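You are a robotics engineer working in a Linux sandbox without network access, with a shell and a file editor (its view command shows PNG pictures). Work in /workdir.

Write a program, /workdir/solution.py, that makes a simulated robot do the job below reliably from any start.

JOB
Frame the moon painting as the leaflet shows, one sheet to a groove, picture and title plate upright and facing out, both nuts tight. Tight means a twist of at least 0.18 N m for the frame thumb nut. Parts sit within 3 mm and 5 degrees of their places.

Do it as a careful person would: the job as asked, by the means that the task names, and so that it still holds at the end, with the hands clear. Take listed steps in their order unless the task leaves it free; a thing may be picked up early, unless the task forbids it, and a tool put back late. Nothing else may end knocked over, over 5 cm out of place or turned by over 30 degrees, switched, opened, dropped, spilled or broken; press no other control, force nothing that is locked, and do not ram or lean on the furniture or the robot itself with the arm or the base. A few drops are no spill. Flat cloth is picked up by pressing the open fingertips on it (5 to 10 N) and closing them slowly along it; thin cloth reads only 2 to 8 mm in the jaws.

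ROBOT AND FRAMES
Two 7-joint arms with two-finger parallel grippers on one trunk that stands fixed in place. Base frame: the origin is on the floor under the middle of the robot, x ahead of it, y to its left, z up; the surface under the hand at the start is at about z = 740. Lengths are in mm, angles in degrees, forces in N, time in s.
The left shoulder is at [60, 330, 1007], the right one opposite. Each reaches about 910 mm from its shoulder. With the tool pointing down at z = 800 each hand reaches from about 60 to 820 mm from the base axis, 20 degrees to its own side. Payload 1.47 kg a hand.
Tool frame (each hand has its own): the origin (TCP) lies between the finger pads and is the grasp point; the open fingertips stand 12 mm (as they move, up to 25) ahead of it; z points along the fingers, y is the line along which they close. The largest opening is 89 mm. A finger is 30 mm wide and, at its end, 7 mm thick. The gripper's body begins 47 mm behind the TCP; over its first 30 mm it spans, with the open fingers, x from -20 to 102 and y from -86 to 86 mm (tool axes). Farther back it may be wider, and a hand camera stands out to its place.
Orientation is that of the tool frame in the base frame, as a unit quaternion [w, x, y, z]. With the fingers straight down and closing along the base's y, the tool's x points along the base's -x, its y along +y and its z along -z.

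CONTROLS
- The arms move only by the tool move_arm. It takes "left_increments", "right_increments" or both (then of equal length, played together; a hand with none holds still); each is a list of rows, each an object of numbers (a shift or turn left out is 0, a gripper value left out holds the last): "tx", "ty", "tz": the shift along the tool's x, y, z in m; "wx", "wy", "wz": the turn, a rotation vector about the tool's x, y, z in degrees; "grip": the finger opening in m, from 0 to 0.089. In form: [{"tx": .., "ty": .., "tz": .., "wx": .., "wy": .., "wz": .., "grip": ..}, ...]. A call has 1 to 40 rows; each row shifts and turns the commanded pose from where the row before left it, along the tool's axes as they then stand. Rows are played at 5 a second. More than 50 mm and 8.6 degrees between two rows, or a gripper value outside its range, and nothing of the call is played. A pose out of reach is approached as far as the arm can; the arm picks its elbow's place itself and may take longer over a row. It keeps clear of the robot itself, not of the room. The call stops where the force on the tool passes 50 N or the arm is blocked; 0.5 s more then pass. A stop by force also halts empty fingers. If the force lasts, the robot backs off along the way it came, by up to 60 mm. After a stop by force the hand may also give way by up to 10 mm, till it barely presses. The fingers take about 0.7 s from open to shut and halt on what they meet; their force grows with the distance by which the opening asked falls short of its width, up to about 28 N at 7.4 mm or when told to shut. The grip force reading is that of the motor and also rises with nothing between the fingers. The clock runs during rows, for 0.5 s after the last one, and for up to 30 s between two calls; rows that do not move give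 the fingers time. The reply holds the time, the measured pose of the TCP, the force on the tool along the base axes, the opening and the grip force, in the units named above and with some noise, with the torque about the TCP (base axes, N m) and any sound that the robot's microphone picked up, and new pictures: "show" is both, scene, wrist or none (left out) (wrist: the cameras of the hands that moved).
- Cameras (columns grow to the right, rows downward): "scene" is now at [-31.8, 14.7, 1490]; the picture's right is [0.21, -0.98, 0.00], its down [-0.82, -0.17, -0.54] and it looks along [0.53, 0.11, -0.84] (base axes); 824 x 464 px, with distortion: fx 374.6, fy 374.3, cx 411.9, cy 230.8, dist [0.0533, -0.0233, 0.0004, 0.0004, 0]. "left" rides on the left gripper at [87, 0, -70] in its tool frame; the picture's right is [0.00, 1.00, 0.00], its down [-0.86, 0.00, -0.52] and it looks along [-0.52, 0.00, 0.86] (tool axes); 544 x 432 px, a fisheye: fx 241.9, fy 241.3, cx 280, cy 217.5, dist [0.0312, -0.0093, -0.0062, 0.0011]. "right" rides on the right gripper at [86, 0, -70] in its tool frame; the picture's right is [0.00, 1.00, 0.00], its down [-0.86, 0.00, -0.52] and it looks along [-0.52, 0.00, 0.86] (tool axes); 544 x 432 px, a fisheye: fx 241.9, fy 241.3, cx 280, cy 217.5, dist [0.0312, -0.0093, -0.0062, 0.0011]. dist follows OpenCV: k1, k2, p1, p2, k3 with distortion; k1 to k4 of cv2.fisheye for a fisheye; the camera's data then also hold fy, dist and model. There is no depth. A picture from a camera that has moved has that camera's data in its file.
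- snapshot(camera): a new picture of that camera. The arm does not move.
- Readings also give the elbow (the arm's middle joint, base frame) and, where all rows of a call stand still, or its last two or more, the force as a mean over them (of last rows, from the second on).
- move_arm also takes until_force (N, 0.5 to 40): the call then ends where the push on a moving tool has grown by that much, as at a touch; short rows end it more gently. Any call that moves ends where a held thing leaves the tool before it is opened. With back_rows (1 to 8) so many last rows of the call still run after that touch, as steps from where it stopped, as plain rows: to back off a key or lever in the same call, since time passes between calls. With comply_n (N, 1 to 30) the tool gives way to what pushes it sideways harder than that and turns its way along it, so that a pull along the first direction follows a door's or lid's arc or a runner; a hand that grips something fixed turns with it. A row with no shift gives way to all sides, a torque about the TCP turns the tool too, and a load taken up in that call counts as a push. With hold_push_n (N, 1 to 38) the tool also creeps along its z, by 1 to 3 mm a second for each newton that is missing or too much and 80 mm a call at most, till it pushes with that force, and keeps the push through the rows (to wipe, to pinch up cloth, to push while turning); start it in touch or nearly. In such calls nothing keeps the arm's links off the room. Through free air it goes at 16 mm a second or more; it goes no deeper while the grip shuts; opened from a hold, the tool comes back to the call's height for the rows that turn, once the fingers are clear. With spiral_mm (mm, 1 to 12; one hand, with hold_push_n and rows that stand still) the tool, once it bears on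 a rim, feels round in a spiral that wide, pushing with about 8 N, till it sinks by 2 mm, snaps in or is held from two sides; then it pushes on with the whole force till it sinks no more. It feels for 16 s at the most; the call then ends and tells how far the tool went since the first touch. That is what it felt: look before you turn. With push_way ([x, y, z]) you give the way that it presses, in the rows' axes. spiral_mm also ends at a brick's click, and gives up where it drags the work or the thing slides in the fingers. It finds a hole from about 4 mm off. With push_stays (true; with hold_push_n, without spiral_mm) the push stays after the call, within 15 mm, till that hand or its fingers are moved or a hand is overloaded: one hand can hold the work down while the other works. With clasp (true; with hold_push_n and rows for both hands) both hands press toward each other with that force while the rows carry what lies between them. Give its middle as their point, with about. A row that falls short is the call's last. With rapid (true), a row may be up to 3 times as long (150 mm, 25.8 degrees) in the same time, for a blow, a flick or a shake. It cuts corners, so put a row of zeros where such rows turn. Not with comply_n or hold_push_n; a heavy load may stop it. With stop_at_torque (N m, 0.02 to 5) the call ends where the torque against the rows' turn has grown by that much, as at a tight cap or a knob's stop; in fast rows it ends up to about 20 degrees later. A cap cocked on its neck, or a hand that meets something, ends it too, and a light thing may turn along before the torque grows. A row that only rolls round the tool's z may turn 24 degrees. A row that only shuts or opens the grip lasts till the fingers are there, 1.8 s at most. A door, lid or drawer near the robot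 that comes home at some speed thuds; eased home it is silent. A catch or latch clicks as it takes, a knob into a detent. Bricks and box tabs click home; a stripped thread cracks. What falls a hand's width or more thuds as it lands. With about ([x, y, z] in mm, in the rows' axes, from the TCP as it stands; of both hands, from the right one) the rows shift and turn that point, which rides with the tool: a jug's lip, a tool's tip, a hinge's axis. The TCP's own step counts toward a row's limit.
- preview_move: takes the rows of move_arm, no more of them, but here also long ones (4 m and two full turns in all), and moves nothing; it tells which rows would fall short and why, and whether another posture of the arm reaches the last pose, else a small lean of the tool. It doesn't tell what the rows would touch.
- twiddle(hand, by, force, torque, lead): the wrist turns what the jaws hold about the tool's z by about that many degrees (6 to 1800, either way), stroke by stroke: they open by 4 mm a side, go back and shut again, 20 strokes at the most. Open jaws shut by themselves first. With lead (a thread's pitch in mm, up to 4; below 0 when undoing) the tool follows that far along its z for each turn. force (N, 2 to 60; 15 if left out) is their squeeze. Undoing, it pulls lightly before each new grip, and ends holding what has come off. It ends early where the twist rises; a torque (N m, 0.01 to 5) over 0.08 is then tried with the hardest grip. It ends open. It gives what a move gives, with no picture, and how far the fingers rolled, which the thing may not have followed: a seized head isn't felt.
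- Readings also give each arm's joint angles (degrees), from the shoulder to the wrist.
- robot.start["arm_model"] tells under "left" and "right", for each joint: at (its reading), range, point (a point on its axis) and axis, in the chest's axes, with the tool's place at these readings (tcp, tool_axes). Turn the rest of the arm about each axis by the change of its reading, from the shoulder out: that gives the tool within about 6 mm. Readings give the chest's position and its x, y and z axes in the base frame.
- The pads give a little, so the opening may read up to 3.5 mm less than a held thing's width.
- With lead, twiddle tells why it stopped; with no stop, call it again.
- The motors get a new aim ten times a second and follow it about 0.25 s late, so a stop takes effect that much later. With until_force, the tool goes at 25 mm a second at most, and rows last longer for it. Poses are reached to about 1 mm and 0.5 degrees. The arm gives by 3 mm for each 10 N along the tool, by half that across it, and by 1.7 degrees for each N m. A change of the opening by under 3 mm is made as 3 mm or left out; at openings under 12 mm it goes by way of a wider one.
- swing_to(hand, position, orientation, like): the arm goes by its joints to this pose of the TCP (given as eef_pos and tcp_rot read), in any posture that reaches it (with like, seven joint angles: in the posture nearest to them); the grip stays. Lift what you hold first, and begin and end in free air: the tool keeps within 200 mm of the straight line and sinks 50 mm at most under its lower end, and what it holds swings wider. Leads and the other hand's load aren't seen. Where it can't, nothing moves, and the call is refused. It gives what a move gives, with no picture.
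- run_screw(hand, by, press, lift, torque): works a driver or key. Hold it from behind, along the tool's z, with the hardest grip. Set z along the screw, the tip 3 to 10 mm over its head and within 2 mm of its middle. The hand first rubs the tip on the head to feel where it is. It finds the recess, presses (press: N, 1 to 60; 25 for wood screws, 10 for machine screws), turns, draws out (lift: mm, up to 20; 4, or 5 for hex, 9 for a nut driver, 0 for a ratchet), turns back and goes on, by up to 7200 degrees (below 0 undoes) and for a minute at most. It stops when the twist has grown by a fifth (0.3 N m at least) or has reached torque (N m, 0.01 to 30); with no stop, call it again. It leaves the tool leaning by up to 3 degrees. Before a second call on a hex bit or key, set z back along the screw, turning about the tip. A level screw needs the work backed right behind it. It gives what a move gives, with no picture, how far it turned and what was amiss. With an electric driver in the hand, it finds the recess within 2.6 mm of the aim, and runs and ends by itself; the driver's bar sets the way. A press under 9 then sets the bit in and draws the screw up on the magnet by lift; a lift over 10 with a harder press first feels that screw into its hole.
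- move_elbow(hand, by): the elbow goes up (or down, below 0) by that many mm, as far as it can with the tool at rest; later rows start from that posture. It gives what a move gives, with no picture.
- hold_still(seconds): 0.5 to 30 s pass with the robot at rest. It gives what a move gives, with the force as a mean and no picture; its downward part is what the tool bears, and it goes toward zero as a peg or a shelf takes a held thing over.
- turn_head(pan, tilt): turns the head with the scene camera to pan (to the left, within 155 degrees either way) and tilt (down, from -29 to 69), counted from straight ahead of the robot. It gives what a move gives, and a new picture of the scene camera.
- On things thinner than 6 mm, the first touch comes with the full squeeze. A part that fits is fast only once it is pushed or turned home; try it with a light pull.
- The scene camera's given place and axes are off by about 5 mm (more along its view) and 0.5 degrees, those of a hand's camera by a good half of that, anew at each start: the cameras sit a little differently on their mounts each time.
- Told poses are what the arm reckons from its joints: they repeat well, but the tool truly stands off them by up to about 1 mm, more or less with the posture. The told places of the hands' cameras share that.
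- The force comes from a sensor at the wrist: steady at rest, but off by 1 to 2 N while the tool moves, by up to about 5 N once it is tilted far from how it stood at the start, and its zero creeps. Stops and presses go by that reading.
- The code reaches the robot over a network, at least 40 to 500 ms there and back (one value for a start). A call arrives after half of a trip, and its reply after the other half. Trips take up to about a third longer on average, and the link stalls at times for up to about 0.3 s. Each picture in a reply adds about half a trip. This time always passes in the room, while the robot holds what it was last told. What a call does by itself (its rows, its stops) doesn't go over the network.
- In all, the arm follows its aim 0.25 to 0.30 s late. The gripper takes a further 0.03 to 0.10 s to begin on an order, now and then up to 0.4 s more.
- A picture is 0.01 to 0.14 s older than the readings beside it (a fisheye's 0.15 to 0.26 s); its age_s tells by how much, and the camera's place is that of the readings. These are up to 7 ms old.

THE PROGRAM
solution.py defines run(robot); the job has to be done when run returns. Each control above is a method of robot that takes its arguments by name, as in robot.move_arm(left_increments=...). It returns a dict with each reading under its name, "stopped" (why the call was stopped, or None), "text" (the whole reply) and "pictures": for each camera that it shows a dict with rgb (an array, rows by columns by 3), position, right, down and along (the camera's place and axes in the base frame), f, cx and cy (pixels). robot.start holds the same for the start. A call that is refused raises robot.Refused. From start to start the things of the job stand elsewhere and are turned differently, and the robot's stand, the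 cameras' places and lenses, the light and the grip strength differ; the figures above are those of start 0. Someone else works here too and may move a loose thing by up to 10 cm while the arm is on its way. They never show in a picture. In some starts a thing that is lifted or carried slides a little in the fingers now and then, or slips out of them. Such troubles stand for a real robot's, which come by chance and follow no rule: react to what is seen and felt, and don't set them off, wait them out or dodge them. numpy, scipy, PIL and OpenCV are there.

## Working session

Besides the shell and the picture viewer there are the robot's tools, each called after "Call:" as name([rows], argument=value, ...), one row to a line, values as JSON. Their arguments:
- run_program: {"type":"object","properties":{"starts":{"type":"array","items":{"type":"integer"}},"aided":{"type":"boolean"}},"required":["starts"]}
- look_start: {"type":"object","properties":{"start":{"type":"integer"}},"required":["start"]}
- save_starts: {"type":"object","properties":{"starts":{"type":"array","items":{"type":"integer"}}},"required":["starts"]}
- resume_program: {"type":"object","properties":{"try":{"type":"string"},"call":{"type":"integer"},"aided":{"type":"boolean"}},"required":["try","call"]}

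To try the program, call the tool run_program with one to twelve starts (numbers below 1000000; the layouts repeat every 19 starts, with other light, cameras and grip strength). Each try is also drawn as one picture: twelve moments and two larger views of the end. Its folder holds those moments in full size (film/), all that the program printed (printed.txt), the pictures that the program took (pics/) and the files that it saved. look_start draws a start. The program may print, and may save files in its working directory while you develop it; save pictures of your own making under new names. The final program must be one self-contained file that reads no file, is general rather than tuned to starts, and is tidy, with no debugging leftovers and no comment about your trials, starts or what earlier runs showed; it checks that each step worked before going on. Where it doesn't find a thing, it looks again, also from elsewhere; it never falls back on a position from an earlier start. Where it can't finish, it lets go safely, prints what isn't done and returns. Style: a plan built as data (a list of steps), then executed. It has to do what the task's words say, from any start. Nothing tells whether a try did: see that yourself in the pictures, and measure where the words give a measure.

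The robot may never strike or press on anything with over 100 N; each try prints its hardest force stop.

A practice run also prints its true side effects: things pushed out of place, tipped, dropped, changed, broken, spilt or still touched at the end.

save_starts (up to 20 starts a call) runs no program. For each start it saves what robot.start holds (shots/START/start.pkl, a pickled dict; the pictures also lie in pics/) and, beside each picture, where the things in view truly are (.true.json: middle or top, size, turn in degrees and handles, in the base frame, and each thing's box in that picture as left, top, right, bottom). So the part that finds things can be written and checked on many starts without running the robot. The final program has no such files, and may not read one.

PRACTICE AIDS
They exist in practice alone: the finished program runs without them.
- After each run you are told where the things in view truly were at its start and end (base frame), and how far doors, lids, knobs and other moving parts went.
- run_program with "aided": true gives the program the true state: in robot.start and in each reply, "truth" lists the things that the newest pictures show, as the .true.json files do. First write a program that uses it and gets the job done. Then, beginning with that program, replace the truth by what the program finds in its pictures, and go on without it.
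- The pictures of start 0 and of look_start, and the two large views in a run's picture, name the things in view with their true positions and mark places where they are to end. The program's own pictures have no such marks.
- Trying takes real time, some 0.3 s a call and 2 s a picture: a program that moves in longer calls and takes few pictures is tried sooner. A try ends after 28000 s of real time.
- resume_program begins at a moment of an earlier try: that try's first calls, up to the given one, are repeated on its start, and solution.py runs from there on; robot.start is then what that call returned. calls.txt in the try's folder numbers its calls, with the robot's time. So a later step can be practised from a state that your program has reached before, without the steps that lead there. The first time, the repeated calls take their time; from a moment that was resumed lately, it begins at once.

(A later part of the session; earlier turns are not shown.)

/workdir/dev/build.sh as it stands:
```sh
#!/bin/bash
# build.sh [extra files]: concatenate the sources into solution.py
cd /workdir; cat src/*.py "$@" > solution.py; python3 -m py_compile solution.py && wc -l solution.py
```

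```bash
cd /workdir && cat src/80_steps*
```

```text
# ---------------------------------------------------------------- the steps

# Shifts of the aim from one try to the next, across the frame and along it.
RETRIES = ((0, 0), (0, 0), (0.9, 0), (-0.9, 0), (0, 1.2), (0, -1.2), (1.5, 0), (-1.5, 0))
# Those for a nut, along the tool's x and y.
NUT_RETRIES = ((0, 0), (-1.4, 0), (1.4, 0), (-0.7, 1.2), (0.7, -1.2), (-0.7, -1.2), (0.7, 1.2), (-2.6, 0), (2.6, 0))
THREAD = 6.0                        # how far a nut has to be screwed down


class Insert:
    """A step: lower a part onto its seat on the foot.

    hover is the height over the seat at which it is lined up. aside is how far behind that the hand has to be
    for its camera to see the frame past the part.
    """

    def __init__(self, title, name, seat, hover, turns=(0,), aside=0.0):
        self.title, self.name, self.seat = title, name, seat
        self.hover, self.turns, self.aside = hover, turns, aside

    def is_done(self, scene):
        return scene.fitted(self.seat) is not None

    def attempt(self, worker):
        scene, parts = worker.scene, worker.scene.free(self.name)
        if not parts:
            raise Trouble(f'no {self.name} is to be seen')
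        for part in parts:
            if not part.sure:
                worker.inspect(part)
        shape, goals = parts[0].shape, np.array([scene.foot @ self.seat @ turn(Z, yaw) for yaw in self.turns])
        ready = [part for part in parts if part.ready]
        move = worker.choose(ready, FITTING[shape], goals, self.hover, release=24 * (shape is SHEET))
        if move is None:
            worker.set_right(parts[0])
            return
        seat = inverse(scene.foot) @ move.goal
        worker.take(move)
        worker.carry(raised(scene.foot @ shift(self.aside) @ seat, self.hover + 16))
        try:
            self.fit(worker, seat)
        except Slipped:
            if self.height(worker, seat) > self.hover - 8:
                raise
            worker.part_with()      # it was on its way in, and may have dropped onto its seat
            worker.withdraw(move.hand)
        else:
            worker.let_go()
        move.part.seat = seat
        scene.move_foot(scene.foot)
        worker.confirm(move.part, move.hand)

    def fit(self, worker, seat):
        """Try for the seat, with the aim shifted from try to try."""
        hand, shape, felt = worker.move.hand, worker.move.part.shape, 0.0
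        for x, y in NUT_RETRIES if shape is NUT else RETRIES:
            self.line_up(worker, seat)
            free = hand.wrench
            if shape is NUT:
                x, y, _ = (inverse(worker.scene.foot) @ hand.pose)[:3, :3] @ (x, y, 0)
            if self.lower(worker, shift(x, felt or y) @ seat):
                return
            if shape is SHEET:
                felt = np.clip(felt - np.clip(self.bearing_point(worker, free) / 50, -1.4, 1.4), -4.2, 4.2)
        hand.move(raised(hand.aim, self.hover - self.height(worker, seat)), 8)
        raise Trouble(f'the {self.name} does not go in')

    def line_up(self, worker, seat):
        """Bring the held part over its seat, by pictures that show both."""
        scene, hand = worker.scene, worker.move.hand
        if self.height(worker, seat) < self.hover - 3:
            hand.move(raised(hand.aim, self.hover - self.height(worker, seat)), 8)
        for tried in range(4):
            wanted = raised(scene.foot @ shift(self.aside) @ seat, self.hover) @ inverse(worker.held)
            if tried and distance(hand.aim, wanted) < 2.5 and angle(hand.aim, wanted) < 1:
                break
            if hand.settle(wanted, until_force=4):      # it has slid down in the fingers
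                sag = max(self.height(worker, seat) - self.hover + 8, 0)
                worker.held = inverse(hand.pose) @ raised(hand.pose @ worker.held, -sag)
                hand.move(raised(hand.aim, 10))
            view = hand.look()
            if not scene.track_foot([view], [box.at(hand.pose) for box in worker.load(hand)], search=True):
                raise Trouble('the frame is not where it was')
            worker.sight_held(view)
        if self.aside:
            hand.settle(raised(scene.foot @ seat, self.hover) @ inverse(worker.held))

    def height(self, worker, seat):
        """How far the held part is above its seat."""
        return (worker.move.hand.pose @ worker.held - worker.scene.foot @ seat)[2, 3]

    def lower(self, worker, seat):
        """Lower the held part to where it can be let go. False if it is stopped before that."""
        hand, shape = worker.move.hand, worker.move.part.shape
        goal, force = worker.scene.foot @ seat @ inverse(worker.held), 3.5
        release, slack = 0.0, 4.0 if shape is RAIL else 2.5
        if shape is SHEET:
            tips = min(box.at(inverse(worker.held)).skin(50)[:, 2].min() for box in finger_boxes(14))
            release = SHEET.high[2] - tips + 2
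        for _ in range(4):
            heights = np.arange(release - 2.5 * (shape is not SHEET), self.height(worker, seat), 3)[::-1]
            hand.follow([raised(goal, height) for height in heights], until_force=force)
            height = self.height(worker, seat)
            if height - release < slack:
                return True
            bottom = seat[2, 3] + height + shape.low[2]
            if shape is PLATE or shape is SHEET and bottom > SIDE_TOP - 8:
                break
            if bottom > ROD_TOP - 14:
                hand.press(8)
                if shape is not NUT and self.height(worker, seat) > height - 1.5:
                    hand.press(6, spiral_mm=2.5)
                if shape is NUT or self.height(worker, seat) < slack:
                    return self.height(worker, seat) < slack
                goal = shift(*0.6 * (hand.pose @ worker.held - goal @ worker.held)[:2, 3]) @ goal
            elif shape is SIDE and height < 8:
                return self.find_pocket(worker, seat)
            elif force == 10:
                break
            force = 10
        return False

    def find_pocket(self, worker, seat):
        """Rub a side over the rim of its pocket until it has sunk in. True if it has."""
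        spots = [vec(x, y, 0) for x, y in ((0, 0), (0, 0), (1.2, 0), (0, 1.2), (-1.2, 0), (0, -1.2), (0, 0))]
        for slide in np.diff(spots, axis=0):
            worker.rub(5, slide, 2.0)
            if self.height(worker, seat) < 3.5:
                worker.move.hand.press(5)
                break
        return self.height(worker, seat) < 2.5

    def bearing_point(self, worker, free):
        """Where along the frame the held part bears on it. free is the wrench without any touch."""
        hand, foot = worker.move.hand, worker.scene.foot
        for _ in range(5):
            hand.follow([raised(hand.aim, -0.7)] * 2)
            if (push := hand.wrench - free)[2] > 1.6:
                return 1000 * push[3:] @ foot[:3, 0] / push[2] + (inverse(foot) @ hand.pose)[1, 3]
        return 0.0


class Tighten:
    """A step: screw down the nut that sits on a rod."""

    def __init__(self, title, seat):
        self.title, self.seat = title, seat

    def is_done(self, scene):
        return scene.fitted(self.seat).tight

    def attempt(self, worker):
        nut = worker.scene.fitted(self.seat)
        hand = self.surround(worker, nut)
        for _ in range(5):
            if stopped := hand.call('twiddle', hand=hand.name, by=1300, force=15, torque=0.25, lead=1.0):
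                break
        nut.seat = raised(nut.seat, self.seat[2, 3] - nut.seat[2, 3])
        worker.scene.move_foot(worker.scene.foot)
        nut.tight = 'rose to the torque' in stopped
        hand.grip(44)
        hand.move(raised(hand.aim, 35))
        worker.confirm(nut, hand)

    def surround(self, worker, nut):
        """Bring the open fingers of the better placed hand round the nut. Gives that hand."""
        poses = np.array([levelled(nut.pose) @ pointing_down(0, 0, 20.5, yaw) for yaw in range(0, 360, 15)])
        costs = np.array([hand.effort(raised(poses, 35)) + np.abs(hand.roll(poses)) / 90 for hand in worker.hands])
        number, yaw = np.unravel_index(costs.argmin(), costs.shape)
        hand, goal = worker.hands[number], poses[yaw]
        if not worker.travel(hand, raised(goal, 35)):
            raise Trouble('the nut is out of reach')
        hand.grip(44)
        hand.settle(raised(goal, 20))
        view = hand.look()
        worker.scene.track_foot([view])
        T, fit = locate(NUT.edges, nut.pose, [view], [], (2, 2, 2, 0.1, 0.1, 1))
        goal[:2, 3] = (at_height(T, nut.pose[2, 3], view.eye) if fit.support > 0.5 else nut.pose)[:2, 3]
        hand.follow([raised(goal, height) for height in range(18, -1, -3)], until_force=5)
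        return hand
```

```bash
cd /workdir && cat dev/x_log.py && cat dev/x_slip.py && cat dev/lg.sh && cat dev/drift.py && cat dev/ed.py
```

```text
import pickle, sys, time, traceback
np.set_printoptions(precision=1,suppress=True,linewidth=200)
LOG=open('log.txt','w');ALL=open('all.txt','w');PICS=[];REC=[];CALLS=[0];W=[];T0=time.time()
def log(*a): print('[%d]'%CALLS[0],*a,file=LOG,flush=True)
_print=print
def say(*a): _print(*a); _print('[%d] SAY'%CALLS[0],*a,file=LOG,flush=True)
def print(*a,**k):
    if k: _print(*a,**k)
    else: say(*a)
_call=Hand.call
def call(self,control,**k):
    try: return _call(self,control,**k)
    finally:
        CALLS[0]+=1;r=self.reply;rows=k.get(self.name+'_increments',[])
        _print(CALLS[0],self.name[0],sys._getframe(2).f_code.co_name,sys._getframe(3).f_code.co_name,len(rows),np.round(self.pose[:3,3],1).tolist(),np.round(turn_vector(self.pose@DOWN),2).tolist(),self.reading('joint angles').round().tolist(),file=ALL,flush=True)
        if r.get('stopped') or r.get('sound') or control!='move_arm' or 'until_force' in k or 'hold_push_n' in k or 'stop_at_torque' in k or np.linalg.norm(self.reading('contact_force'))>5 or self.reading('elbow')[2]<1000 or any('grip' in q for q in rows):
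            log('  t%.0f'%r['t'],self.name[0],control[:4],len(rows),' '.join('%s=%s'%(q[:6],k[q]) for q in k if 'increments' not in q and q not in('hand','push_way','position','orientation')),'p',self.pose[:3,3],'F',self.reading('contact_force'),'T',self.reading('wrist_torque').round(2).tolist(),'op',self.opening,'elb %.0f'%self.reading('elbow')[2],(r.get('stopped') or '').replace('the force on the tool changed by as much as was asked','TOUCH').replace(' (left hand)','').replace(' (right hand)','').split('; the commanded')[0][:150],r.get('sound') or '')
Hand.call=call
_look=Hand.look
def look(self):
    v=_look(self);v.n=len(PICS);v.truth=self.reply.get('truth') or [];v.hand=self.name
    PICS.append(dict(hand=self.name,picture=v.picture,opening=v.opening,truth=v.truth,told=self.mount.told,error=self.mount.error.copy(),why=sys._getframe(1).f_code.co_name,t=self.reply['t']));return v
Hand.look=look
SHAPES={'SIDE':SIDE,'RAIL':RAIL,'NUT':NUT,'SHEET':SHEET,'PLATE':PLATE,'FOOT':FOOT}
_locate=locate
def locate(edges,T,views,blockers,spread,reaches=(8,5,3,2,2),pivot=None):
    R,fit=_locate(edges,T,views,blockers,spread,reaches,pivot);who=sys._getframe(1).f_code.co_name
    if who=='fit_from': who='foot/'+sys._getframe(2+(sys._getframe(2).f_code.co_name=='<listcomp>')+1).f_code.co_name
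    if who not in('pin_down','find_flat') and views:
        name=next((n for n,s in SHAPES.items() if s.edges is edges),'FOOT' if who.startswith('foot') else 'other');d=inverse(T)@R;e=''
        C=R@shift(z=77) if name=='FOOT' else R
        ts=[t for t in getattr(views[-1],'truth',[]) if np.linalg.norm(C[:3,3]-t['centre'])<25 and 'board' not in t['name'][8:] or t['name']=='backing board' and np.linalg.norm(C[:3,3]-t['centre'])<25]
        if ts:
            t=min(ts,key=lambda t:np.linalg.norm(C[:3,3]-t['centre']));e='err %s tilt %.1f/%d'%(C[:3,3]-t['centre'],min(tilt(R),180-tilt(R)),t['tilt'])
        if who=='in_stand' or sys._getframe(2).f_code.co_name=='in_stand': STAND.append((R,fit.support,fit.count,e))
        elif who=='sight_held': HELD.append((R,fit.support,fit.count,e))
        else: log(who,name,'v',[v.n for v in views if hasattr(v,'n')][:3],'sup %.2f n %d'%(fit.support,fit.count),'d',(R-T)[:3,3],'%.1f'%angle(R,T),e)
        REC.append(dict(who=who,name=name,rows=edges.rows if name in('other','FOOT') and edges is not FRAME_EDGES else None,T=T,R=R,views=[getattr(v,'n',-1) for v in views],blockers=[(b.low,b.high,b.T) for b in blockers],spread=spread,reaches=reaches,pivot=pivot,support=fit.support))
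    return R,fit
HELD=[]
_sh=Worker.sight_held
def sight_held(self,view,*a):
    HELD.clear();old=self.held
    try: return _sh(self,view,*a)
    finally:
        R=view.tool@self.held;h=min(HELD,key=lambda h:distance(h[0],R)+angle(h[0],R));d=self.held@inverse(old)
        log('held v',view.n,'sup %.2f n %d x%d'%(h[1],h[2],len(HELD)),'d',(self.held-old)[:3,3],turn_vector(d),h[3])
Worker.sight_held=sight_held
STAND=[]
_is=Scene.in_stand
def in_stand(self,part,views):
    STAND.clear();T,s=_is(self,part,views);h=max(STAND,key=lambda h:h[1])
    log('stand',part.name,[v.n for v in views][:3],'sup',[round(h[1],2) for h in STAND],'d',(T-part.pose)[:3,3],h[3]);return T,s
Scene.in_stand=in_stand
_bp=Insert.bearing_point
def bearing_point(self,w,free):
    r=_bp(self,w,free);log('BEARS %.0f'%r,(w.move.hand.wrench-free).round(2).tolist());return r
Insert.bearing_point=bearing_point
_lo=Insert.lower
def lower(self,w,seat):
    r=_lo(self,w,seat);h=w.move.hand;log('LOWER',self.name,r,'aim',(seat-self.seat)[:2,3],'at',(inverse(w.scene.foot)@h.pose@w.held-self.seat)[:3,3],'turn',turn_vector(h.pose@w.held@inverse(w.scene.foot@seat)));return r
Insert.lower=lower
_take=Worker.take
def take(self,m):
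    log('TAKE',m.part.name,m.hand.name,'lean %.0f>%.0f'%(tilt(m.pick@DOWN),tilt(m.stops[-1]@DOWN)),'slant %.0f op %.0f'%(angle(m.grasp.T,m.grasp.entry),m.grasp.opening),'feels'*m.grasp.feels,'w',m.grasp.width,'cost %.1f'%m.grasp.cost,'at',(inverse(self.scene.board)@m.part.pose)[:3,3],'tilt %.0f'%tilt(m.part.pose),'to',(inverse(self.scene.board)@m.goal)[:3,3],'t%.0f'%tilt(m.goal),'cpu %.0f'%time.process_time());return _take(self,m)
Worker.take=take
_fl=Scene.find_loose
def find_loose(self,views):
    r=_fl(self,views);log('FOUND',[(p.name,(inverse(self.board)@p.pose)[:3,3].round().tolist(),round(float(tilt(p.pose))),bool(p.sure)) for p in self.parts if p.seat is None and p.shape is not SHEET and not p.stand],'missing',r);return r
Scene.find_loose=find_loose
TN={'backing board':'backing board','painting':'moon painting','mount':'window mount','pane':'acrylic pane','plate':'title plate'}
_ff=Scene.find_flat
def find_flat(self,part,views,scatters=()):
    T0=part.pose;r=_ff(self,part,views,scatters);t=[t for v in views for t in v.truth if t['name']==TN[part.name]]
    log('FLAT',part.name,r,'v',[v.n for v in views],'at',(inverse(self.board)@part.pose)[:3,3],'normal %.0f'%np.degrees(np.arccos(abs(part.pose[2,0]))),'stand'*bool(part.stand),t and 'err %s tilt %.0f/%d'%(part.pose[:3,3]-t[0]['centre'],tilt(part.pose),t[0]['tilt']))
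    REC.append(dict(who='flat',name=part.name,T=T0,R=part.pose,views=[v.n for v in views],found=r));return r
Scene.find_flat=find_flat
_of=Scene.orient_flat
def orient_flat(self,part,views):
    _of(self,part,views);t=[t for v in views for t in v.truth if t['name']==TN[part.name]]
    if part.name in SIGNS: log('ORIENT',part.name,[round(float(SIGNS[part.name][0](v,part.pose,self.board)),2) for v in views if unit(part.pose[:3,3]-v.eye)@part.pose[:3,0]>0.3],'tilt %.0f/%s'%(tilt(part.pose),t and t[0]['tilt']),'facing %.1f'%(part.pose[:3,0]@self.board[:3,0]))
Scene.orient_flat=orient_flat
_ch=Worker.choose
def choose(self,parts,*a,**k):
    m=_ch(self,parts,*a,**k)
    if m is None and parts:
        log('NO MOVE',parts[0].name,len(a[1]));REC.append(dict(who='nomove',name=parts[0].name,views=[],foot=self.scene.foot,parts=[(p.name,p.pose,p.seat,p is parts[0]) for p in self.scene.parts]))
    return m
Worker.choose=choose
_fn=Scene.find_near
def find_near(self,part,views):
    r=_fn(self,part,views);ts=[t for v in views for t in v.truth if np.linalg.norm(part.pose[:3,3]-t['centre'])<20]
    t=ts and min(ts,key=lambda t:np.linalg.norm(part.pose[:3,3]-t['centre']))
    log('NEAR',part.name,bool(r),'v',[v.n for v in views],'at',(inverse(self.board)@part.pose)[:3,3],'tilt %.0f'%tilt(part.pose),t and 'err %s /%d'%(part.pose[:3,3]-t['centre'],t['tilt']));return r
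Scene.find_near=find_near
_init=Worker.__init__
def init(self,robot): _init(self,robot);W.append(self)
Worker.__init__=init
_run=run
def run(robot):
    try: _run(robot)
    except Exception: _print(traceback.format_exc()[-700:]);log(traceback.format_exc())
    sc=W[0].scene
    for p in PICS:
        p['picture']=dict(p['picture']);p['picture']['rgb']=cv2.imencode('.png',np.ascontiguousarray(p['picture']['rgb']))[1]
    pickle.dump(dict(pics=PICS,rec=REC,errors={h.name:h.mount.error for h in W[0].hands},board=sc and sc.board,foot=sc and sc.foot,leaflet=sc and sc.leaflet),open('rec.pkl','wb'))
    log('END real %.0f cpu %.0f pics %d'%(time.time()-T0,time.process_time(),len(PICS)))

# dev: make parts fall on their first way to the frame
SLIPS=None
_carry=Worker.carry
def carry(w,goal):
    global SLIPS,RNG
    if SLIPS is None:
        RNG=np.random.default_rng(int(w.robot.start['pictures']['left']['rgb'].sum()))
        SLIPS=pick_slips(RNG);log('SLIPS',SLIPS)
    m,sc=w.move,w.scene;h=m.hand
    if m.part.name in SLIPS and sys._getframe(1).f_code.co_name=='attempt':
        k=SLIPS.pop(m.part.name);w.park(w.other(h))
        legs=next(h.ways(goal@inverse(w.held),gripper_boxes(h.opening)+w.load(h),sc.obstacles(m.part)+sc.grounds(),sc.airspace()))
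        poses=[T for leg in legs for T in leg];n=len(legs[0])
        k=int(k*n) if k<1 else n+int((k-1)*len(legs[1]))
        rows=rows_through(h.aim,poses[:k+1]);rows[-1]['grip']=min(h.opening+28,89)/1000
        try: h.play(rows+[{}])
        except Slipped: pass
        h.least_opening=-np.inf;log('DROP',m.part.name,k,n,(inverse(sc.board)@h.pose@w.held)[:3,3])
        raise Slipped('INJECTED')
    return _carry(w,goal)
Worker.carry=carry
def pick_slips(rng):
    return {n:round(float(rng.uniform(0.2,1.6)),2) for n in ('painting','plate',str(rng.choice(['backing board','mount','pane'])))}
#!/bin/bash
# lg.sh run [from [to]]: short log
awk -v a=${2:-28} -v b=${3:-9999} '{n=substr($1,2)+0; if(n>=a&&n<=b||$1!~/^\[/)print}' /workdir/runs/$1/log.txt | grep -v "move 2  p" | sed -E 's/ +/ /g; s/\[ /[/g; s/ \]/]/g; s/-0\.([] ])/0\1/g; s/ elb [0-9]+//; s/stopped in row/row/' | cut -c1-${W:-150}
import sys,pickle,glob,numpy as np
for d in sorted(glob.glob('/workdir/runs/'+sys.argv[1]+'*')):
    R=pickle.load(open(d+'/rec.pkl','rb'));last=None;out=[]
    for n,p in enumerate(R['pics']):
        for t in p['truth']:
            if t['name']=='frame foot':
                c=np.r_[t['centre'][:2],t['yaw']]
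                if last is None: last=c
                if np.abs(c-last).max()>1.5: out.append('v%d t%.0f %s %s'%(n,p['t'],p['why'],(c-last).astype(int).tolist()));last=c
    print(d.split('/')[-1],'; '.join(out))
import re
def sub(f,a,b,n=1):
    f='/workdir/src/'+f if '/' not in f else f
    import glob
    f=glob.glob(f+'*')[0]
    s=open(f).read()
    assert s.count(a)>=1,('missing',f,a[:60])
    assert n==0 or s.count(a)==n,('count',s.count(a),f,a[:60])
    open(f,'w').write(s.replace(a,b))
def between(f,a,b,new):
    import glob
    f=glob.glob('/workdir/src/'+f+'*')[0];s=open(f).read()
    i=s.index(a);j=s.index(b,i+1) if b else len(s)
    open(f,'w').write(s[:i]+new+s[j:])
```

```bash
cd /workdir && dev/build.sh dev/x_log.py
```

```text
2243 solution.py
```

Call:
run_program(starts=[44,40,38,54,45,47], aided=true)

```text
start 44: the program ran to its end; ended at 1312 s after 648 calls; force stops 0; side effects: none; picture: runs/034_start44/film.png
truly, at the start (base frame, mm): frame foot middle [516.0, 165.0, 829.0], turned -89.0 degrees; grooved frame side middle [624.0, 196.0, 808.0], turned 159.0 degrees; grooved frame side middle [553.0, 13.0, 808.0], turned -2.0 degrees; backing board middle [537.0, 455.0, 808.0], turned -89.0 degrees; moon painting middle [448.0, -126.0, 808.0], turned -89.0 degrees; window mount middle [437.0, 454.0, 808.0], turned -89.0 degrees; acrylic pane middle [553.0, -124.0, 808.0], turned -89.0 degrees; frame top rail middle [401.0, 163.0, 759.0], turned -89.0 degrees; title plate middle [374.0, -28.0, 767.0], turned -89.0 degrees; frame thumb nut middle [434.0, 326.0, 759.0], turned -133.0 degrees; frame thumb nut middle [656.0, 113.0, 751.0], turned 86.0 degrees; picture frame board middle [486.0, 164.0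, 757.0], turned -89.0 degrees
truly, at the end (base frame, mm): frame foot middle [519.0, 166.0, 829.0], turned -89.0 degrees; grooved frame side middle [526.0, 248.0, 824.0], turned -89.0 degrees; grooved frame side middle [528.0, 85.0, 824.0], turned 90.0 degrees; moon painting middle [530.0, 167.0, 826.0], turned -89.0 degrees; window mount middle [524.0, 167.0, 826.0], turned -89.0 degrees; acrylic pane middle [517.0, 166.0, 826.0], turned -89.0 degrees; frame top rail middle [527.0, 166.0, 887.0], turned -90.0 degrees; title plate middle [487.0, 166.0, 779.0], turned -89.0 degrees; frame thumb nut middle [526.0, 250.0, 901.0], turned -144.0 degrees; frame thumb nut middle [528.0, 83.0, 901.0], turned -104.0 degrees
right nut: the nut cannot be taken where it is; looking again.

start 40: the program ran to its end; ended at 1228 s after 440 calls; force stops 0; side effects: none; picture: runs/034_start40/film.png
truly, at the start (base frame, mm): frame foot middle [464.0, 81.0, 829.0], turned -91.0 degrees; grooved frame side middle [653.0, -74.0, 788.0], turned 175.0 degrees; grooved frame side middle [437.0, -93.0, 808.0], turned 142.0 degrees; backing board middle [495.0, 371.0, 808.0], turned -91.0 degrees; moon painting middle [387.0, -208.0, 808.0], turned -91.0 degrees; window mount middle [395.0, 372.0, 808.0], turned -91.0 degrees; acrylic pane middle [492.0, -209.0, 808.0], turned -91.0 degrees; frame top rail middle [349.0, 83.0, 759.0], turned -91.0 degrees; title plate middle [316.0, -107.0, 767.0], turned -91.0 degrees; frame thumb nut middle [449.0, 223.0, 759.0], turned -109.0 degrees; frame thumb nut middle [574.0, 10.0, 759.0], turned 177.0 degrees; picture frame board middle [434.0, 82.0, 757.0], turned -91.0 degrees; picture frame leaflet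 middle [782.0, 74.0, 873.0], turned -99.0 degrees
truly, at the end (base frame, mm): frame foot middle [464.0, 81.0, 829.0], turned -91.0 degrees; grooved frame side middle [471.0, -1.0, 824.0], turned 89.0 degrees; grooved frame side middle [474.0, 162.0, 824.0], turned -91.0 degrees; moon painting middle [475.0, 82.0, 826.0], turned -91.0 degrees; window mount middle [469.0, 82.0, 826.0], turned -91.0 degrees; acrylic pane middle [463.0, 81.0, 826.0], turned -91.0 degrees; frame top rail middle [472.0, 81.0, 887.0], turned -91.0 degrees; title plate middle [432.0, 82.0, 779.0], turned -90.0 degrees; frame thumb nut middle [471.0, -2.0, 901.0], turned -156.0 degrees; frame thumb nut middle [473.0, 165.0, 901.0], turned 67.0 degrees

start 38: the program ran to its end; ended at 1226 s after 440 calls; force stops 0; side effects: none; picture: runs/034_start38/film.png
truly, at the start (base frame, mm): frame foot middle [422.0, 89.0, 829.0], turned -89.0 degrees; grooved frame side middle [595.0, 52.0, 791.0], turned 90.0 degrees; grooved frame side middle [597.0, -87.0, 789.0], turned 1.0 degrees; backing board middle [445.0, 379.0, 808.0], turned -89.0 degrees; moon painting middle [353.0, -202.0, 808.0], turned -89.0 degrees; window mount middle [345.0, 378.0, 808.0], turned -89.0 degrees; acrylic pane middle [458.0, -201.0, 808.0], turned -89.0 degrees; frame top rail middle [283.0, 79.0, 759.0], turned 92.0 degrees; title plate middle [279.0, -103.0, 767.0], turned -89.0 degrees; frame thumb nut middle [318.0, 220.0, 759.0], turned 105.0 degrees; frame thumb nut middle [487.0, -101.0, 759.0], turned 19.0 degrees; picture frame board middle [392.0, 88.0, 757.0], turned -89.0 degrees; picture frame leaflet middle [710.0, 122.0, 873.0], turned -93.0 degrees
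truly, at the end (base frame, mm): frame foot middle [423.0, 89.0, 829.0], turned -90.0 degrees; grooved frame side middle [432.0, 171.0, 824.0], turned -90.0 degrees; grooved frame side middle [431.0, 8.0, 824.0], turned 90.0 degrees; moon painting middle [434.0, 90.0, 826.0], turned -90.0 degrees; window mount middle [428.0, 90.0, 826.0], turned -90.0 degrees; acrylic pane middle [422.0, 89.0, 826.0], turned -90.0 degrees; frame top rail middle [431.0, 90.0, 887.0], turned 90.0 degrees; title plate middle [391.0, 90.0, 779.0], turned -90.0 degrees; frame thumb nut middle [431.0, 173.0, 901.0], turned 86.0 degrees; frame thumb nut middle [431.0, 6.0, 901.0], turned -1.0 degrees
top rail: the rail is not where it was; looking again.

start 54: the program ran to its end; ended at 1270 s after 452 calls; force stops 0; side effects: none; picture: runs/034_start54/film.png
truly, at the start (base frame, mm): frame foot middle [515.0, 110.0, 829.0], turned -90.0 degrees; grooved frame side middle [720.0, -72.0, 758.0], turned -97.0 degrees; grooved frame side middle [634.0, 207.0, 808.0], turned -100.0 degrees; backing board middle [542.0, 400.0, 808.0], turned -90.0 degrees; moon painting middle [442.0, -180.0, 808.0], turned -90.0 degrees; window mount middle [442.0, 400.0, 808.0], turned -90.0 degrees; acrylic pane middle [547.0, -180.0, 808.0], turned -90.0 degrees; frame top rail middle [392.0, 63.0, 759.0], turned -68.0 degrees; title plate middle [370.0, -80.0, 767.0], turned -90.0 degrees; frame thumb nut middle [376.0, 276.0, 759.0], turned 80.0 degrees; frame thumb nut middle [313.0, 215.0, 750.0], turned 16.0 degrees; picture frame board middle [485.0, 110.0, 757.0], turned -90.0 degrees; picture frame leaflet middle [780.0, 217.0, 873.0], turned -87.0 degrees
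truly, at the end (base frame, mm): frame foot middle [517.0, 110.0, 829.0], turned -91.0 degrees; grooved frame side middle [524.0, 28.0, 824.0], turned 89.0 degrees; grooved frame side middle [526.0, 191.0, 824.0], turned -91.0 degrees; moon painting middle [529.0, 110.0, 826.0], turned -91.0 degrees; window mount middle [522.0, 110.0, 826.0], turned -91.0 degrees; acrylic pane middle [515.0, 111.0, 826.0], turned -91.0 degrees; frame top rail middle [525.0, 110.0, 887.0], turned -91.0 degrees; title plate middle [485.0, 110.0, 779.0], turned -91.0 degrees; frame thumb nut middle [526.0, 193.0, 901.0], turned 107.0 degrees; frame thumb nut middle [524.0, 26.0, 901.0], turned 51.0 degrees

start 45: the program ran to its end; ended at 1212 s after 424 calls; force stops 0; side effects: none; picture: runs/034_start45/film.png
truly, at the start (base frame, mm): frame foot middle [515.0, 218.0, 829.0], turned -91.0 degrees; grooved frame side middle [689.0, 102.0, 785.0], turned 166.0 degrees; grooved frame side middle [342.0, 206.0, 808.0], turned -149.0 degrees; backing board middle [546.0, 508.0, 808.0], turned -91.0 degrees; moon painting middle [439.0, -71.0, 808.0], turned -91.0 degrees; window mount middle [446.0, 509.0, 808.0], turned -91.0 degrees; acrylic pane middle [544.0, -72.0, 808.0], turned -91.0 degrees; frame top rail middle [400.0, 219.0, 759.0], turned -91.0 degrees; title plate middle [368.0, 30.0, 767.0], turned -91.0 degrees; frame thumb nut middle [413.0, 371.0, 759.0], turned 83.0 degrees; frame thumb nut middle [507.0, 16.0, 759.0], turned 99.0 degrees; picture frame board middle [485.0, 218.0, 757.0], turned -91.0 degrees; picture frame leaflet middle [831.0, 194.0, 873.0], turned -105.0 degrees
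truly, at the end (base frame, mm): frame foot middle [517.0, 217.0, 829.0], turned -91.0 degrees; grooved frame side middle [523.0, 136.0, 824.0], turned 88.0 degrees; grooved frame side middle [527.0, 299.0, 824.0], turned -91.0 degrees; moon painting middle [529.0, 216.0, 826.0], turned -91.0 degrees; window mount middle [522.0, 217.0, 826.0], turned -91.0 degrees; acrylic pane middle [515.0, 217.0, 826.0], turned -91.0 degrees; frame top rail middle [525.0, 217.0, 887.0], turned -91.0 degrees; title plate middle [484.0, 218.0, 779.0], turned -91.0 degrees; frame thumb nut middle [527.0, 301.0, 901.0], turned 64.0 degrees; frame thumb nut middle [523.0, 134.0, 901.0], turned 17.0 degrees

start 47: the program ran to its end; ended at 978 s after 335 calls; force stops 0; side effects: none; picture: runs/034_start47/film.png
truly, at the start (base frame, mm): frame foot middle [520.0, 135.0, 829.0], turned -93.0 degrees; grooved frame side middle [396.0, 353.0, 808.0], turned 33.0 degrees; grooved frame side middle [614.0, 14.0, 808.0], turned -39.0 degrees; backing board middle [560.0, 424.0, 808.0], turned -93.0 degrees; moon painting middle [434.0, -151.0, 808.0], turned -93.0 degrees; window mount middle [460.0, 428.0, 808.0], turned -93.0 degrees; acrylic pane middle [540.0, -156.0, 808.0], turned -93.0 degrees; frame top rail middle [405.0, 140.0, 759.0], turned -93.0 degrees; title plate middle [367.0, -48.0, 767.0], turned -93.0 degrees; frame thumb nut middle [471.0, 289.0, 759.0], turned 88.0 degrees; frame thumb nut middle [325.0, -22.0, 759.0], turned 128.0 degrees; picture frame board middle [490.0, 137.0, 757.0], turned -93.0 degrees
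truly, at the end (base frame, mm): frame foot middle [521.0, 134.0, 829.0], turned -93.0 degrees; grooved frame side middle [534.0, 215.0, 824.0], turned -93.0 degrees; grooved frame side middle [524.0, 52.0, 824.0], turned 87.0 degrees; moon painting middle [532.0, 133.0, 826.0], turned -94.0 degrees; window mount middle [526.0, 133.0, 826.0], turned -93.0 degrees; acrylic pane middle [519.0, 133.0, 826.0], turned -93.0 degrees; frame top rail middle [529.0, 133.0, 887.0], turned -93.0 degrees; title plate middle [489.0, 136.0, 779.0], turned -94.0 degrees; frame thumb nut middle [524.0, 50.0, 901.0], turned 128.0 degrees; frame thumb nut middle [534.0, 217.0, 901.0], turned 33.0 degrees
```

```bash
cd /workdir && for s in 44 40 38 54 45 47; do echo == $s; grep -E "SAY|NO MOVE|TAKE|END|LOWER.*False" runs/034_start$s/log.txt | sed -E 's/ +/ /g' | cut -c1-170; done; python3 dev/drift.py 034
```

```text
== 44
[27] TAKE side left lean 15>15 slant 0 op 60 w 36 cost 0.0 at [139.1 28.7 56. ] tilt 0 to [37.9 82.1 72. ] t0 cpu 36
[46] TAKE side left lean 0>0 slant 0 op 49 w 25 cost 1.5 at [ 65. -152.9 56.1] tilt 0 to [ 36.9 -82.2 71.9] t0 cpu 37
[63] TAKE backing board left lean 0>0 slant 0 op 28 w 2 cost 0.0 at [ 56.9 290. 56.8] tilt 4 to [47.3 0.3 74. ] t0 cpu 37
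[79] TAKE painting left lean 0>0 slant 0 op 28 w 2 cost 0.0 at [ -42.9 -289.9 57.1] tilt 4 to [41.4 0.2 74. ] t0 cpu 37
[92] LOWER painting False aim [0. 0.] at [ 0.3 -0.3 108.3] turn [ 0.2 0.2 -0.1]
[97] LOWER painting False aim [0. 0.4] at [ 0.8 0.3 108. ] turn [-0.2 0.1 0.2]
[102] LOWER painting False aim [0.9 1. ] at [ 1.8 0.9 107.9] turn [-0.2 0. 0. ]
[107] LOWER painting False aim [-0.9 2.4] at [ -0.5 2.3 107.1] turn [0.2 0.1 0.2]
[115] TAKE mount left lean 0>0 slant 0 op 28 w 2 cost 0.0 at [-42.3 290. 56.3] tilt 2 to [34.9 0.5 73.9] t0 cpu 38
[131] TAKE pane left lean 10>10 slant 0 op 28 w 2 cost 0.0 at [ 62.2 -289.3 57.2] tilt 3 to [28.5 0.2 73.9] t0 cpu 39
[144] LOWER pane False aim [-0. 0.] at [ 0.4 0.2 107.3] turn [ 0.2 -0.2 -0.1]
[150] LOWER pane False aim [-0. -1.2] at [ -0.2 -1.9 107. ] turn [-0.2 0.1 -0.2]
[156] LOWER pane False aim [ 0.9 -0. ] at [ 1.2 0.1 107.4] turn [ 0.1 -0.2 0.3]
[165] TAKE rail left lean 0>0 slant 0 op 64 w 40 cost 0.0 at [-85. 0.2 6.8] tilt 0 to [ 38.5 0.4 134.9] t0 cpu 40
[180] LOWER rail False aim [0. 0.] at [ 0.4 0.4 10.9] turn [-0.7 0.1 0.1]
[190] LOWER rail False aim [0. 0.] at [-0.8 0.8 10.9] turn [-0.4 -0. -0. ]
[214] TAKE nut left lean 0>0 slant 0 op 46 w 26 cost 0.0 at [-49.4 162.1 7.2] tilt 0 to [ 38.6 84. 154.8] t0 cpu 46
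[240] NO MOVE nut 24
[240] NO MOVE nut 72
[240] TAKE nut left lean 8>15 slant 0 op 46 w 26 cost 1.4 at [168.4 -55. -0.4] tilt 53 to [-130. 90. 9.6] t30 cpu 85
[266] NO MOVE nut 24
[266] NO MOVE nut 72
[266] NO MOVE nut 576
[266] NO MOVE nut 576
[266] SAY right nut: the nut cannot be taken where it is; looking again.
[293] NO MOVE nut 24
[293] TAKE nut left lean 0>0 slant 0 op 46 w 26 cost 0.0 at [-130.8 87.1 7.3] tilt 0 to [-130. 170. 7.] t0 cpu 182
[320] TAKE nut left lean 0>0 slant 0 op 46 w 26 cost 0.0 at [-128.3 169.9 7.3] tilt 0 to [ 39.3 -81.3 155.1] t0 cpu 185
[362] TAKE plate right lean 30>30 slant 0 op 80 w 60 cost 0.0 at [-114.7 -189.5 15.4] tilt 0 to [-0.1 2. 27. ] t0 cpu 189
[374] LOWER plate False aim [-0. 0.] at [1. 0.3 6. ] turn [ 0.1 -0.1 -0.2]
[383] END real 1705 cpu 191 pics 102
== 40
[66] TAKE side right lean 15>15 slant 0 op 46 w 36 cost 1.0 at [ 5.2 -174.4 56.1] tilt 0 to [37.9 82.2 72. ] t0 cpu 81
[85] NO MOVE side 1
[85] TAKE side right lean 1>45 slant 0 op 60 w 36 cost 1.4 at [ 220.7 -152.3 36.6] tilt 46 to [-130. -370. 56.] t0 cpu 84
[112] TAKE side left lean 15>15 slant 0 op 60 w 36 cost 0.0 at [-130. -369.5 56.2] tilt 0 to [ 38.3 -82.1 72.1] t0 cpu 86
[132] TAKE backing board left lean 0>0 slant 0 op 28 w 2 cost 0.0 at [ 57.2 290.6 56.3] tilt 3 to [48.6 0.6 74. ] t0 cpu 87
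[148] TAKE painting left lean 0>0 slant 0 op 28 w 2 cost 0.0 at [ -43.3 -289.8 57.2] tilt 4 to [42.1 0.1 73.9] t0 cpu 87
[164] TAKE mount left lean 0>0 slant 0 op 28 w 2 cost 0.0 at [-42. 290.8 56.7] tilt 2 to [35.5 0.2 74. ] t0 cpu 88
[180] TAKE pane left lean 20>20 slant 0 op 28 w 2 cost 0.0 at [ 62.8 -289.3 56.2] tilt 3 to [29. 0.2 73.9] t0 cpu 88
[196] TAKE rail left lean 0>0 slant 0 op 64 w 40 cost 0.0 at [-84.7 0.2 6.7] tilt 0 to [ 38.8 -0.4 135. ] t0 cpu 89
[214] TAKE nut left lean 0>0 slant 0 op 46 w 26 cost 0.0 at [140.9 -69.6 7. ] tilt 0 to [ 37.8 83.7 155. ] t0 cpu 92
[240] TAKE nut left lean 15>15 slant 0 op 46 w 26 cost 0.7 at [ 12.8 142.6 6.9] tilt 0 to [ 39.5 -83.4 155.1] t0 cpu 93
[283] TAKE plate right lean 30>30 slant 0 op 80 w 60 cost 0.0 at [-114.7 -189.9 15.5] tilt 2 to [-1.8 -0.1 26.9] t0 cpu 97
[296] LOWER plate False aim [-0. 0.] at [ 1.6 -0. 5.8] turn [-0.2 0.1 0. ]
[300] LOWER plate False aim [-0. 0.] at [ 0.7 -0.3 5.1] turn [ 0.1 0.2 -0. ]
[304] LOWER plate False aim [0.9 0. ] at [ 1. -0.5 4.9] turn [ 0.1 0.1 -0.1]
[308] LOWER plate False aim [-0.9 0. ] at [-0.3 0.8 5.4] turn [ 0.2 -0.1 -0.1]
[312] LOWER plate False aim [-0. 1.2] at [-0.1 1.6 5.5] turn [ 0.1 -0.1 -0.2]
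[320] END real 1488 cpu 100 pics 88
== 38
[54] TAKE side left lean 4>45 slant 0 op 49 w 25 cost 2.2 at [203.3 -37.2 39.3] tilt 49 to [37.8 82.1 72. ] t0 cpu 30
[71] NO MOVE side 1
[71] TAKE side right lean 1>45 slant 0 op 60 w 36 cost 0.7 at [ 203.5 -177.3 36.3] tilt 45 to [-130. -370. 56.] t0 cpu 34
[101] TAKE side right lean 0>0 slant 0 op 60 w 36 cost 0.0 at [-129.7 -371. 56.2] tilt 0 to [ 37.1 -81.7 72.1] t0 cpu 36
[120] TAKE backing board left lean 10>10 slant 0 op 28 w 2 cost 0.0 at [ 57. 291.1 56.2] tilt 4 to [48. 0.8 74.1] t0 cpu 36
[137] TAKE painting left lean 0>0 slant 0 op 28 w 2 cost 0.0 at [ -43.5 -289.9 57. ] tilt 4 to [42.3 1.5 74. ] t0 cpu 37
[153] TAKE mount left lean 0>0 slant 0 op 28 w 2 cost 0.0 at [-42.3 291.2 56.5] tilt 2 to [35.6 1.6 74. ] t0 cpu 37
[169] TAKE pane left lean 10>10 slant 0 op 28 w 2 cost 0.0 at [ 62.7 -289.8 56.1] tilt 3 to [29. 1.6 73.9] t0 cpu 38
[185] TAKE rail left lean 0>0 slant 0 op 64 w 40 cost 0.0 at [-109.3 -7.8 6.7] tilt 0 to [ 38.9 1.2 135. ] t0 cpu 39
[188] SAY top rail: the rail is not where it was; looking again.
[216] TAKE rail right lean 0>0 slant 0 op 64 w 40 cost 0.0 at [-117.3 78.3 6.7] tilt 0 to [ 38.1 1.1 134.8] t0 cpu 42
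[234] TAKE nut left lean 0>0 slant 0 op 46 w 26 cost 0.0 at [-72. 134. 6.9] tilt 0 to [ 38.1 84.2 155.2] t0 cpu 46
[261] TAKE nut right lean 0>0 slant 0 op 46 w 26 cost 0.0 at [ 92.7 -190.8 6.8] tilt 0 to [ 36.5 -80.2 155.1] t0 cpu 48
[308] TAKE plate right lean 30>30 slant 0 op 80 w 60 cost 0.0 at [-114.3 -190. 15.8] tilt 2 to [ 0.2 2.5 27.1] t0 cpu 51
[324] END real 1353 cpu 53 pics 89
== 54
[40] TAKE side left lean 0>0 slant 0 op 60 w 36 cost 0.0 at [149.1 96.9 56. ] tilt 0 to [37.9 81.7 72. ] t0 cpu 51
[59] NO MOVE side 1
[59] NO MOVE side 72
[59] TAKE side right lean 15>15 slant 0 op 49 w 25 cost 3.6 at [ 234.2 -182.4 5.9] tilt 90 to [-130. -330. 18.] t90 cpu 55
[88] NO MOVE side 1
[88] TAKE side right lean 45>45 slant 0 op 49 w 25 cost 1.5 at [-129.7 -328.4 18.4] tilt 90 to [-130. -310. 56.] t0 cpu 59
[117] TAKE side right lean 0>0 slant 0 op 60 w 36 cost 0.0 at [-142.9 -327.6 56.2] tilt 0 to [ 37.8 -81.5 71.9] t0 cpu 63
[138] TAKE backing board left lean 0>0 slant 0 op 28 w 2 cost 0.0 at [ 57.3 290.4 56.4] tilt 3 to [48.4 0.2 74.1] t0 cpu 64
[155] TAKE painting left lean 10>10 slant 0 op 28 w 2 cost 0.0 at [ -42. -290.3 56.1] tilt 2 to [42.2 1. 74. ] t0 cpu 64
[171] TAKE mount left lean 0>0 slant 0 op 28 w 2 cost 0.0 at [-41.9 290.5 56.7] tilt 2 to [35.6 1.1 74.1] t0 cpu 65
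[187] TAKE pane left lean 20>20 slant 0 op 28 w 2 cost 0.0 at [ 62.2 -290.5 56.9] tilt 3 to [29.1 0.9 74. ] t0 cpu 65
[203] TAKE rail left lean 0>0 slant 0 op 64 w 40 cost 0.0 at [-93.1 -47.2 6.8] tilt 0 to [ 39. -0.5 135. ] t0 cpu 66
[218] LOWER rail False aim [0. 0.] at [-0.1 -1. 8.1] turn [-0.7 0.2 0.1]
[247] TAKE nut left lean 0>0 slant 0 op 46 w 26 cost 0.0 at [-109.1 166.3 7.1] tilt 0 to [ 39.4 84.1 155.3] t0 cpu 73
[273] TAKE nut left lean 16>15 slant 0 op 46 w 26 cost 0.7 at [-171.6 104.2 -2.2] tilt 30 to [ 40.6 -82.6 155.2] t0 cpu 75
[314] TAKE plate right lean 30>30 slant 0 op 80 w 60 cost 0.0 at [-114.1 -190.3 15.9] tilt 2 to [ 0.6 1. 27. ] t0 cpu 78
[326] LOWER plate False aim [-0. 0.] at [-0.1 0.4 7.1] turn [ 0.2 -0.1 0. ]
[330] LOWER plate False aim [-0. 0.] at [0.2 0.2 7. ] turn [ 0.1 -0. 0.2]
[334] LOWER plate False aim [0.9 0. ] at [1.2 0. 6.5] turn [ 0.1 -0.1 0.1]
[338] LOWER plate False aim [-0.9 0. ] at [-1.4 -0.1 4.8] turn [ 0. 0.2 -0.3]
[342] LOWER plate False aim [-0. 1.2] at [-0.2 0. 5.5] turn [-0. -0.1 0.2]
[350] END real 1512 cpu 81 pics 89
== 45
[40] TAKE side left lean 0>0 slant 0 op 60 w 36 cost 0.0 at [-143.1 -13.3 56.1] tilt 0 to [37.9 82.5 72. ] t0 cpu 55
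[58] NO MOVE side 1
[58] TAKE side left lean 10>60 slant 0 op 60 w 36 cost 0.7 at [ 205.4 -112.6 34.8] tilt 54 to [-130. 370. 56.] t0 cpu 58
[86] TAKE side left lean 0>0 slant 0 op 60 w 36 cost 0.0 at [-131.2 370.7 56.1] tilt 0 to [ 35.8 -81.9 71.9] t0 cpu 60
[104] TAKE backing board left lean 0>0 slant 0 op 28 w 2 cost 0.0 at [ 57. 290.7 56.5] tilt 3 to [48.6 1. 73.9] t0 cpu 61
[117] LOWER backing board False aim [-0. 0.] at [ 0.9 0.2 106.8] turn [ 0.3 -0.4 0.1]
[122] LOWER backing board False aim [-0. -1.2] at [ 0.2 -2.2 107.1] turn [-0.2 0.1 -0.1]
[127] LOWER backing board False aim [ 0.9 -0.4] at [ 1.8 -0.9 107.2] turn [ 0. -0.2 -0.1]
[135] TAKE painting left lean 0>0 slant 0 op 28 w 2 cost 0.0 at [ -42.9 -288.6 57.3] tilt 4 to [41.5 0.6 74.1] t0 cpu 62
[151] TAKE mount left lean 0>0 slant 0 op 28 w 2 cost 0.0 at [-42.2 290.7 56.4] tilt 2 to [35.5 0.6 74. ] t0 cpu 62
[167] TAKE pane left lean 0>0 slant 0 op 28 w 2 cost 0.0 at [ 62.2 -289.1 57.4] tilt 3 to [28.1 0.4 74. ] t0 cpu 63
[180] LOWER pane False aim [0. 0.] at [ 0.7 -0.2 107.4] turn [ 0. -0. -0.1]
[186] LOWER pane False aim [ 0. -1.] at [ 0.3 -1. 107.3] turn [-0. 0.1 -0.3]
[192] LOWER pane False aim [0.9 0.2] at [ 1. 0.2 107. ] turn [0. 0.2 0.4]
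[201] TAKE rail left lean 0>0 slant 0 op 64 w 40 cost 0.0 at [-85. 0.8 6.8] tilt 0 to [ 38.6 0.7 134.9] t0 cpu 64
[220] TAKE nut left lean 0>0 slant 0 op 46 w 26 cost 0.0 at [-74.1 152.7 7.1] tilt 0 to [ 40.1 85. 155.1] t0 cpu 67
[235] LOWER nut False aim [0. 0.] at [0. 0.4 4.8] turn [0.2 0.2 0. ]
[240] LOWER nut False aim [ 0.4 -1.4] at [ 0.8 -0.7 5.1] turn [ 0.4 0.1 -0.1]
[245] LOWER nut False aim [-0.4 1.4] at [0.3 1.7 4.8] turn [-0.2 -0.1 0.1]
[250] LOWER nut False aim [ 1.3 -0.4] at [ 1.7 -0.4 5.8] turn [ 0.2 0. -0. ]
[269] TAKE nut left lean 0>0 slant 0 op 46 w 26 cost 0.0 at [ 23.9 -201.2 7.1] tilt 0 to [ 39.4 -83.1 155.3] t0 cpu 71
[282] LOWER nut False aim [-0. -0.] at [ 0.3 -0.4 6.5] turn [-0.2 0. 0.1]
[287] LOWER nut False aim [0.7 1.2] at [1. 1.5 5.5] turn [ 0.2 -0.2 0.1]
[292] LOWER nut False aim [-0.7 -1.2] at [-0.5 -1.2 6.2] turn [-0.1 0. 0.1]
[334] TAKE plate right lean 30>30 slant 0 op 80 w 60 cost 0.0 at [-115. -188.5 16. ] tilt 3 to [-1.1 1.1 27. ] t0 cpu 75
[351] END real 1517 cpu 77 pics 87
== 47
[27] TAKE side left lean 0>0 slant 0 op 60 w 36 cost 0.0 at [-104. 212.8 56.1] tilt 0 to [37.9 82. 72. ] t0 cpu 28
[48] TAKE side right lean 15>15 slant 0 op 60 w 36 cost 0.0 at [ 129.6 -117.3 56.1] tilt 0 to [ 37.2 -82.7 72. ] t0 cpu 29
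[72] TAKE backing board left lean 0>0 slant 0 op 28 w 2 cost 0.0 at [ 56.8 290.5 56.8] tilt 3 to [47.3 -1.5 74.1] t0 cpu 29
[89] TAKE painting left lean 0>0 slant 0 op 28 w 2 cost 0.0 at [ -43.2 -290.2 56.7] tilt 4 to [39.5 -1. 74. ] t0 cpu 30
[105] TAKE mount left lean 0>0 slant 0 op 28 w 2 cost 0.0 at [-42. 290.2 56.7] tilt 2 to [32.9 -1.5 74. ] t0 cpu 30
[121] TAKE pane left lean 20>20 slant 0 op 28 w 2 cost 0.0 at [ 62.8 -291.3 56.2] tilt 3 to [26.5 -1.5 74. ] t0 cpu 31
[134] LOWER pane False aim [-0. 0.] at [ 0.4 -0.2 106.9] turn [-0.1 0.2 -0. ]
[143] TAKE rail left lean 0>0 slant 0 op 64 w 40 cost 0.0 at [-85. 0.4 6.8] tilt 0 to [ 36.3 -1.9 135. ] t0 cpu 32
[161] TAKE nut left lean 0>0 slant 0 op 46 w 26 cost 0.0 at [-157.8 -166.1 6.9] tilt 0 to [ 36.1 82.4 154.9] t0 cpu 35
[188] TAKE nut left lean 15>15 slant 0 op 46 w 26 cost 0.7 at [-26. 151.4 7.2] tilt 0 to [ 36.9 -84.2 155.1] t0 cpu 37
[200] LOWER nut False aim [-0. 0.] at [ 0.1 -0.4 6.5] turn [-0.2 -0.2 -0.3]
[205] LOWER nut False aim [-1.2 0.7] at [0.8 1.2 5.1] turn [ 0.1 -0.5 0.3]
[210] LOWER nut False aim [ 1.2 -0.7] at [ 1.4 -1.2 6.3] turn [-0.1 -0.3 -0.1]
[215] LOWER nut False aim [-1.2 -0.7] at [-0.2 -1. 6.4] turn [ 0.1 -0.3 0.3]
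[220] LOWER nut False aim [1.2 0.7] at [1.3 0.8 4.9] turn [ 0.1 -0.3 0.3]
[254] TAKE plate right lean 30>30 slant 0 op 80 w 60 cost 0.0 at [-115.6 -189.5 15.5] tilt 1 to [-2.3 -0.2 26.9] t0 cpu 41
[270] END real 1292 cpu 43 pics 67
034_start38 v73 t888 confirm [0, 2, 0]; v80 t1117 confirm [1, -2, -1]
034_start40 
034_start44 v60 t680 confirm [1, 2, 0]; v92 t1205 confirm [2, -1, 0]
034_start45 v67 t831 confirm [2, 1, 0]; v78 t1105 confirm [0, -2, 0]
034_start47 
034_start54 v75 t1139 confirm [2, 0, -1]
```

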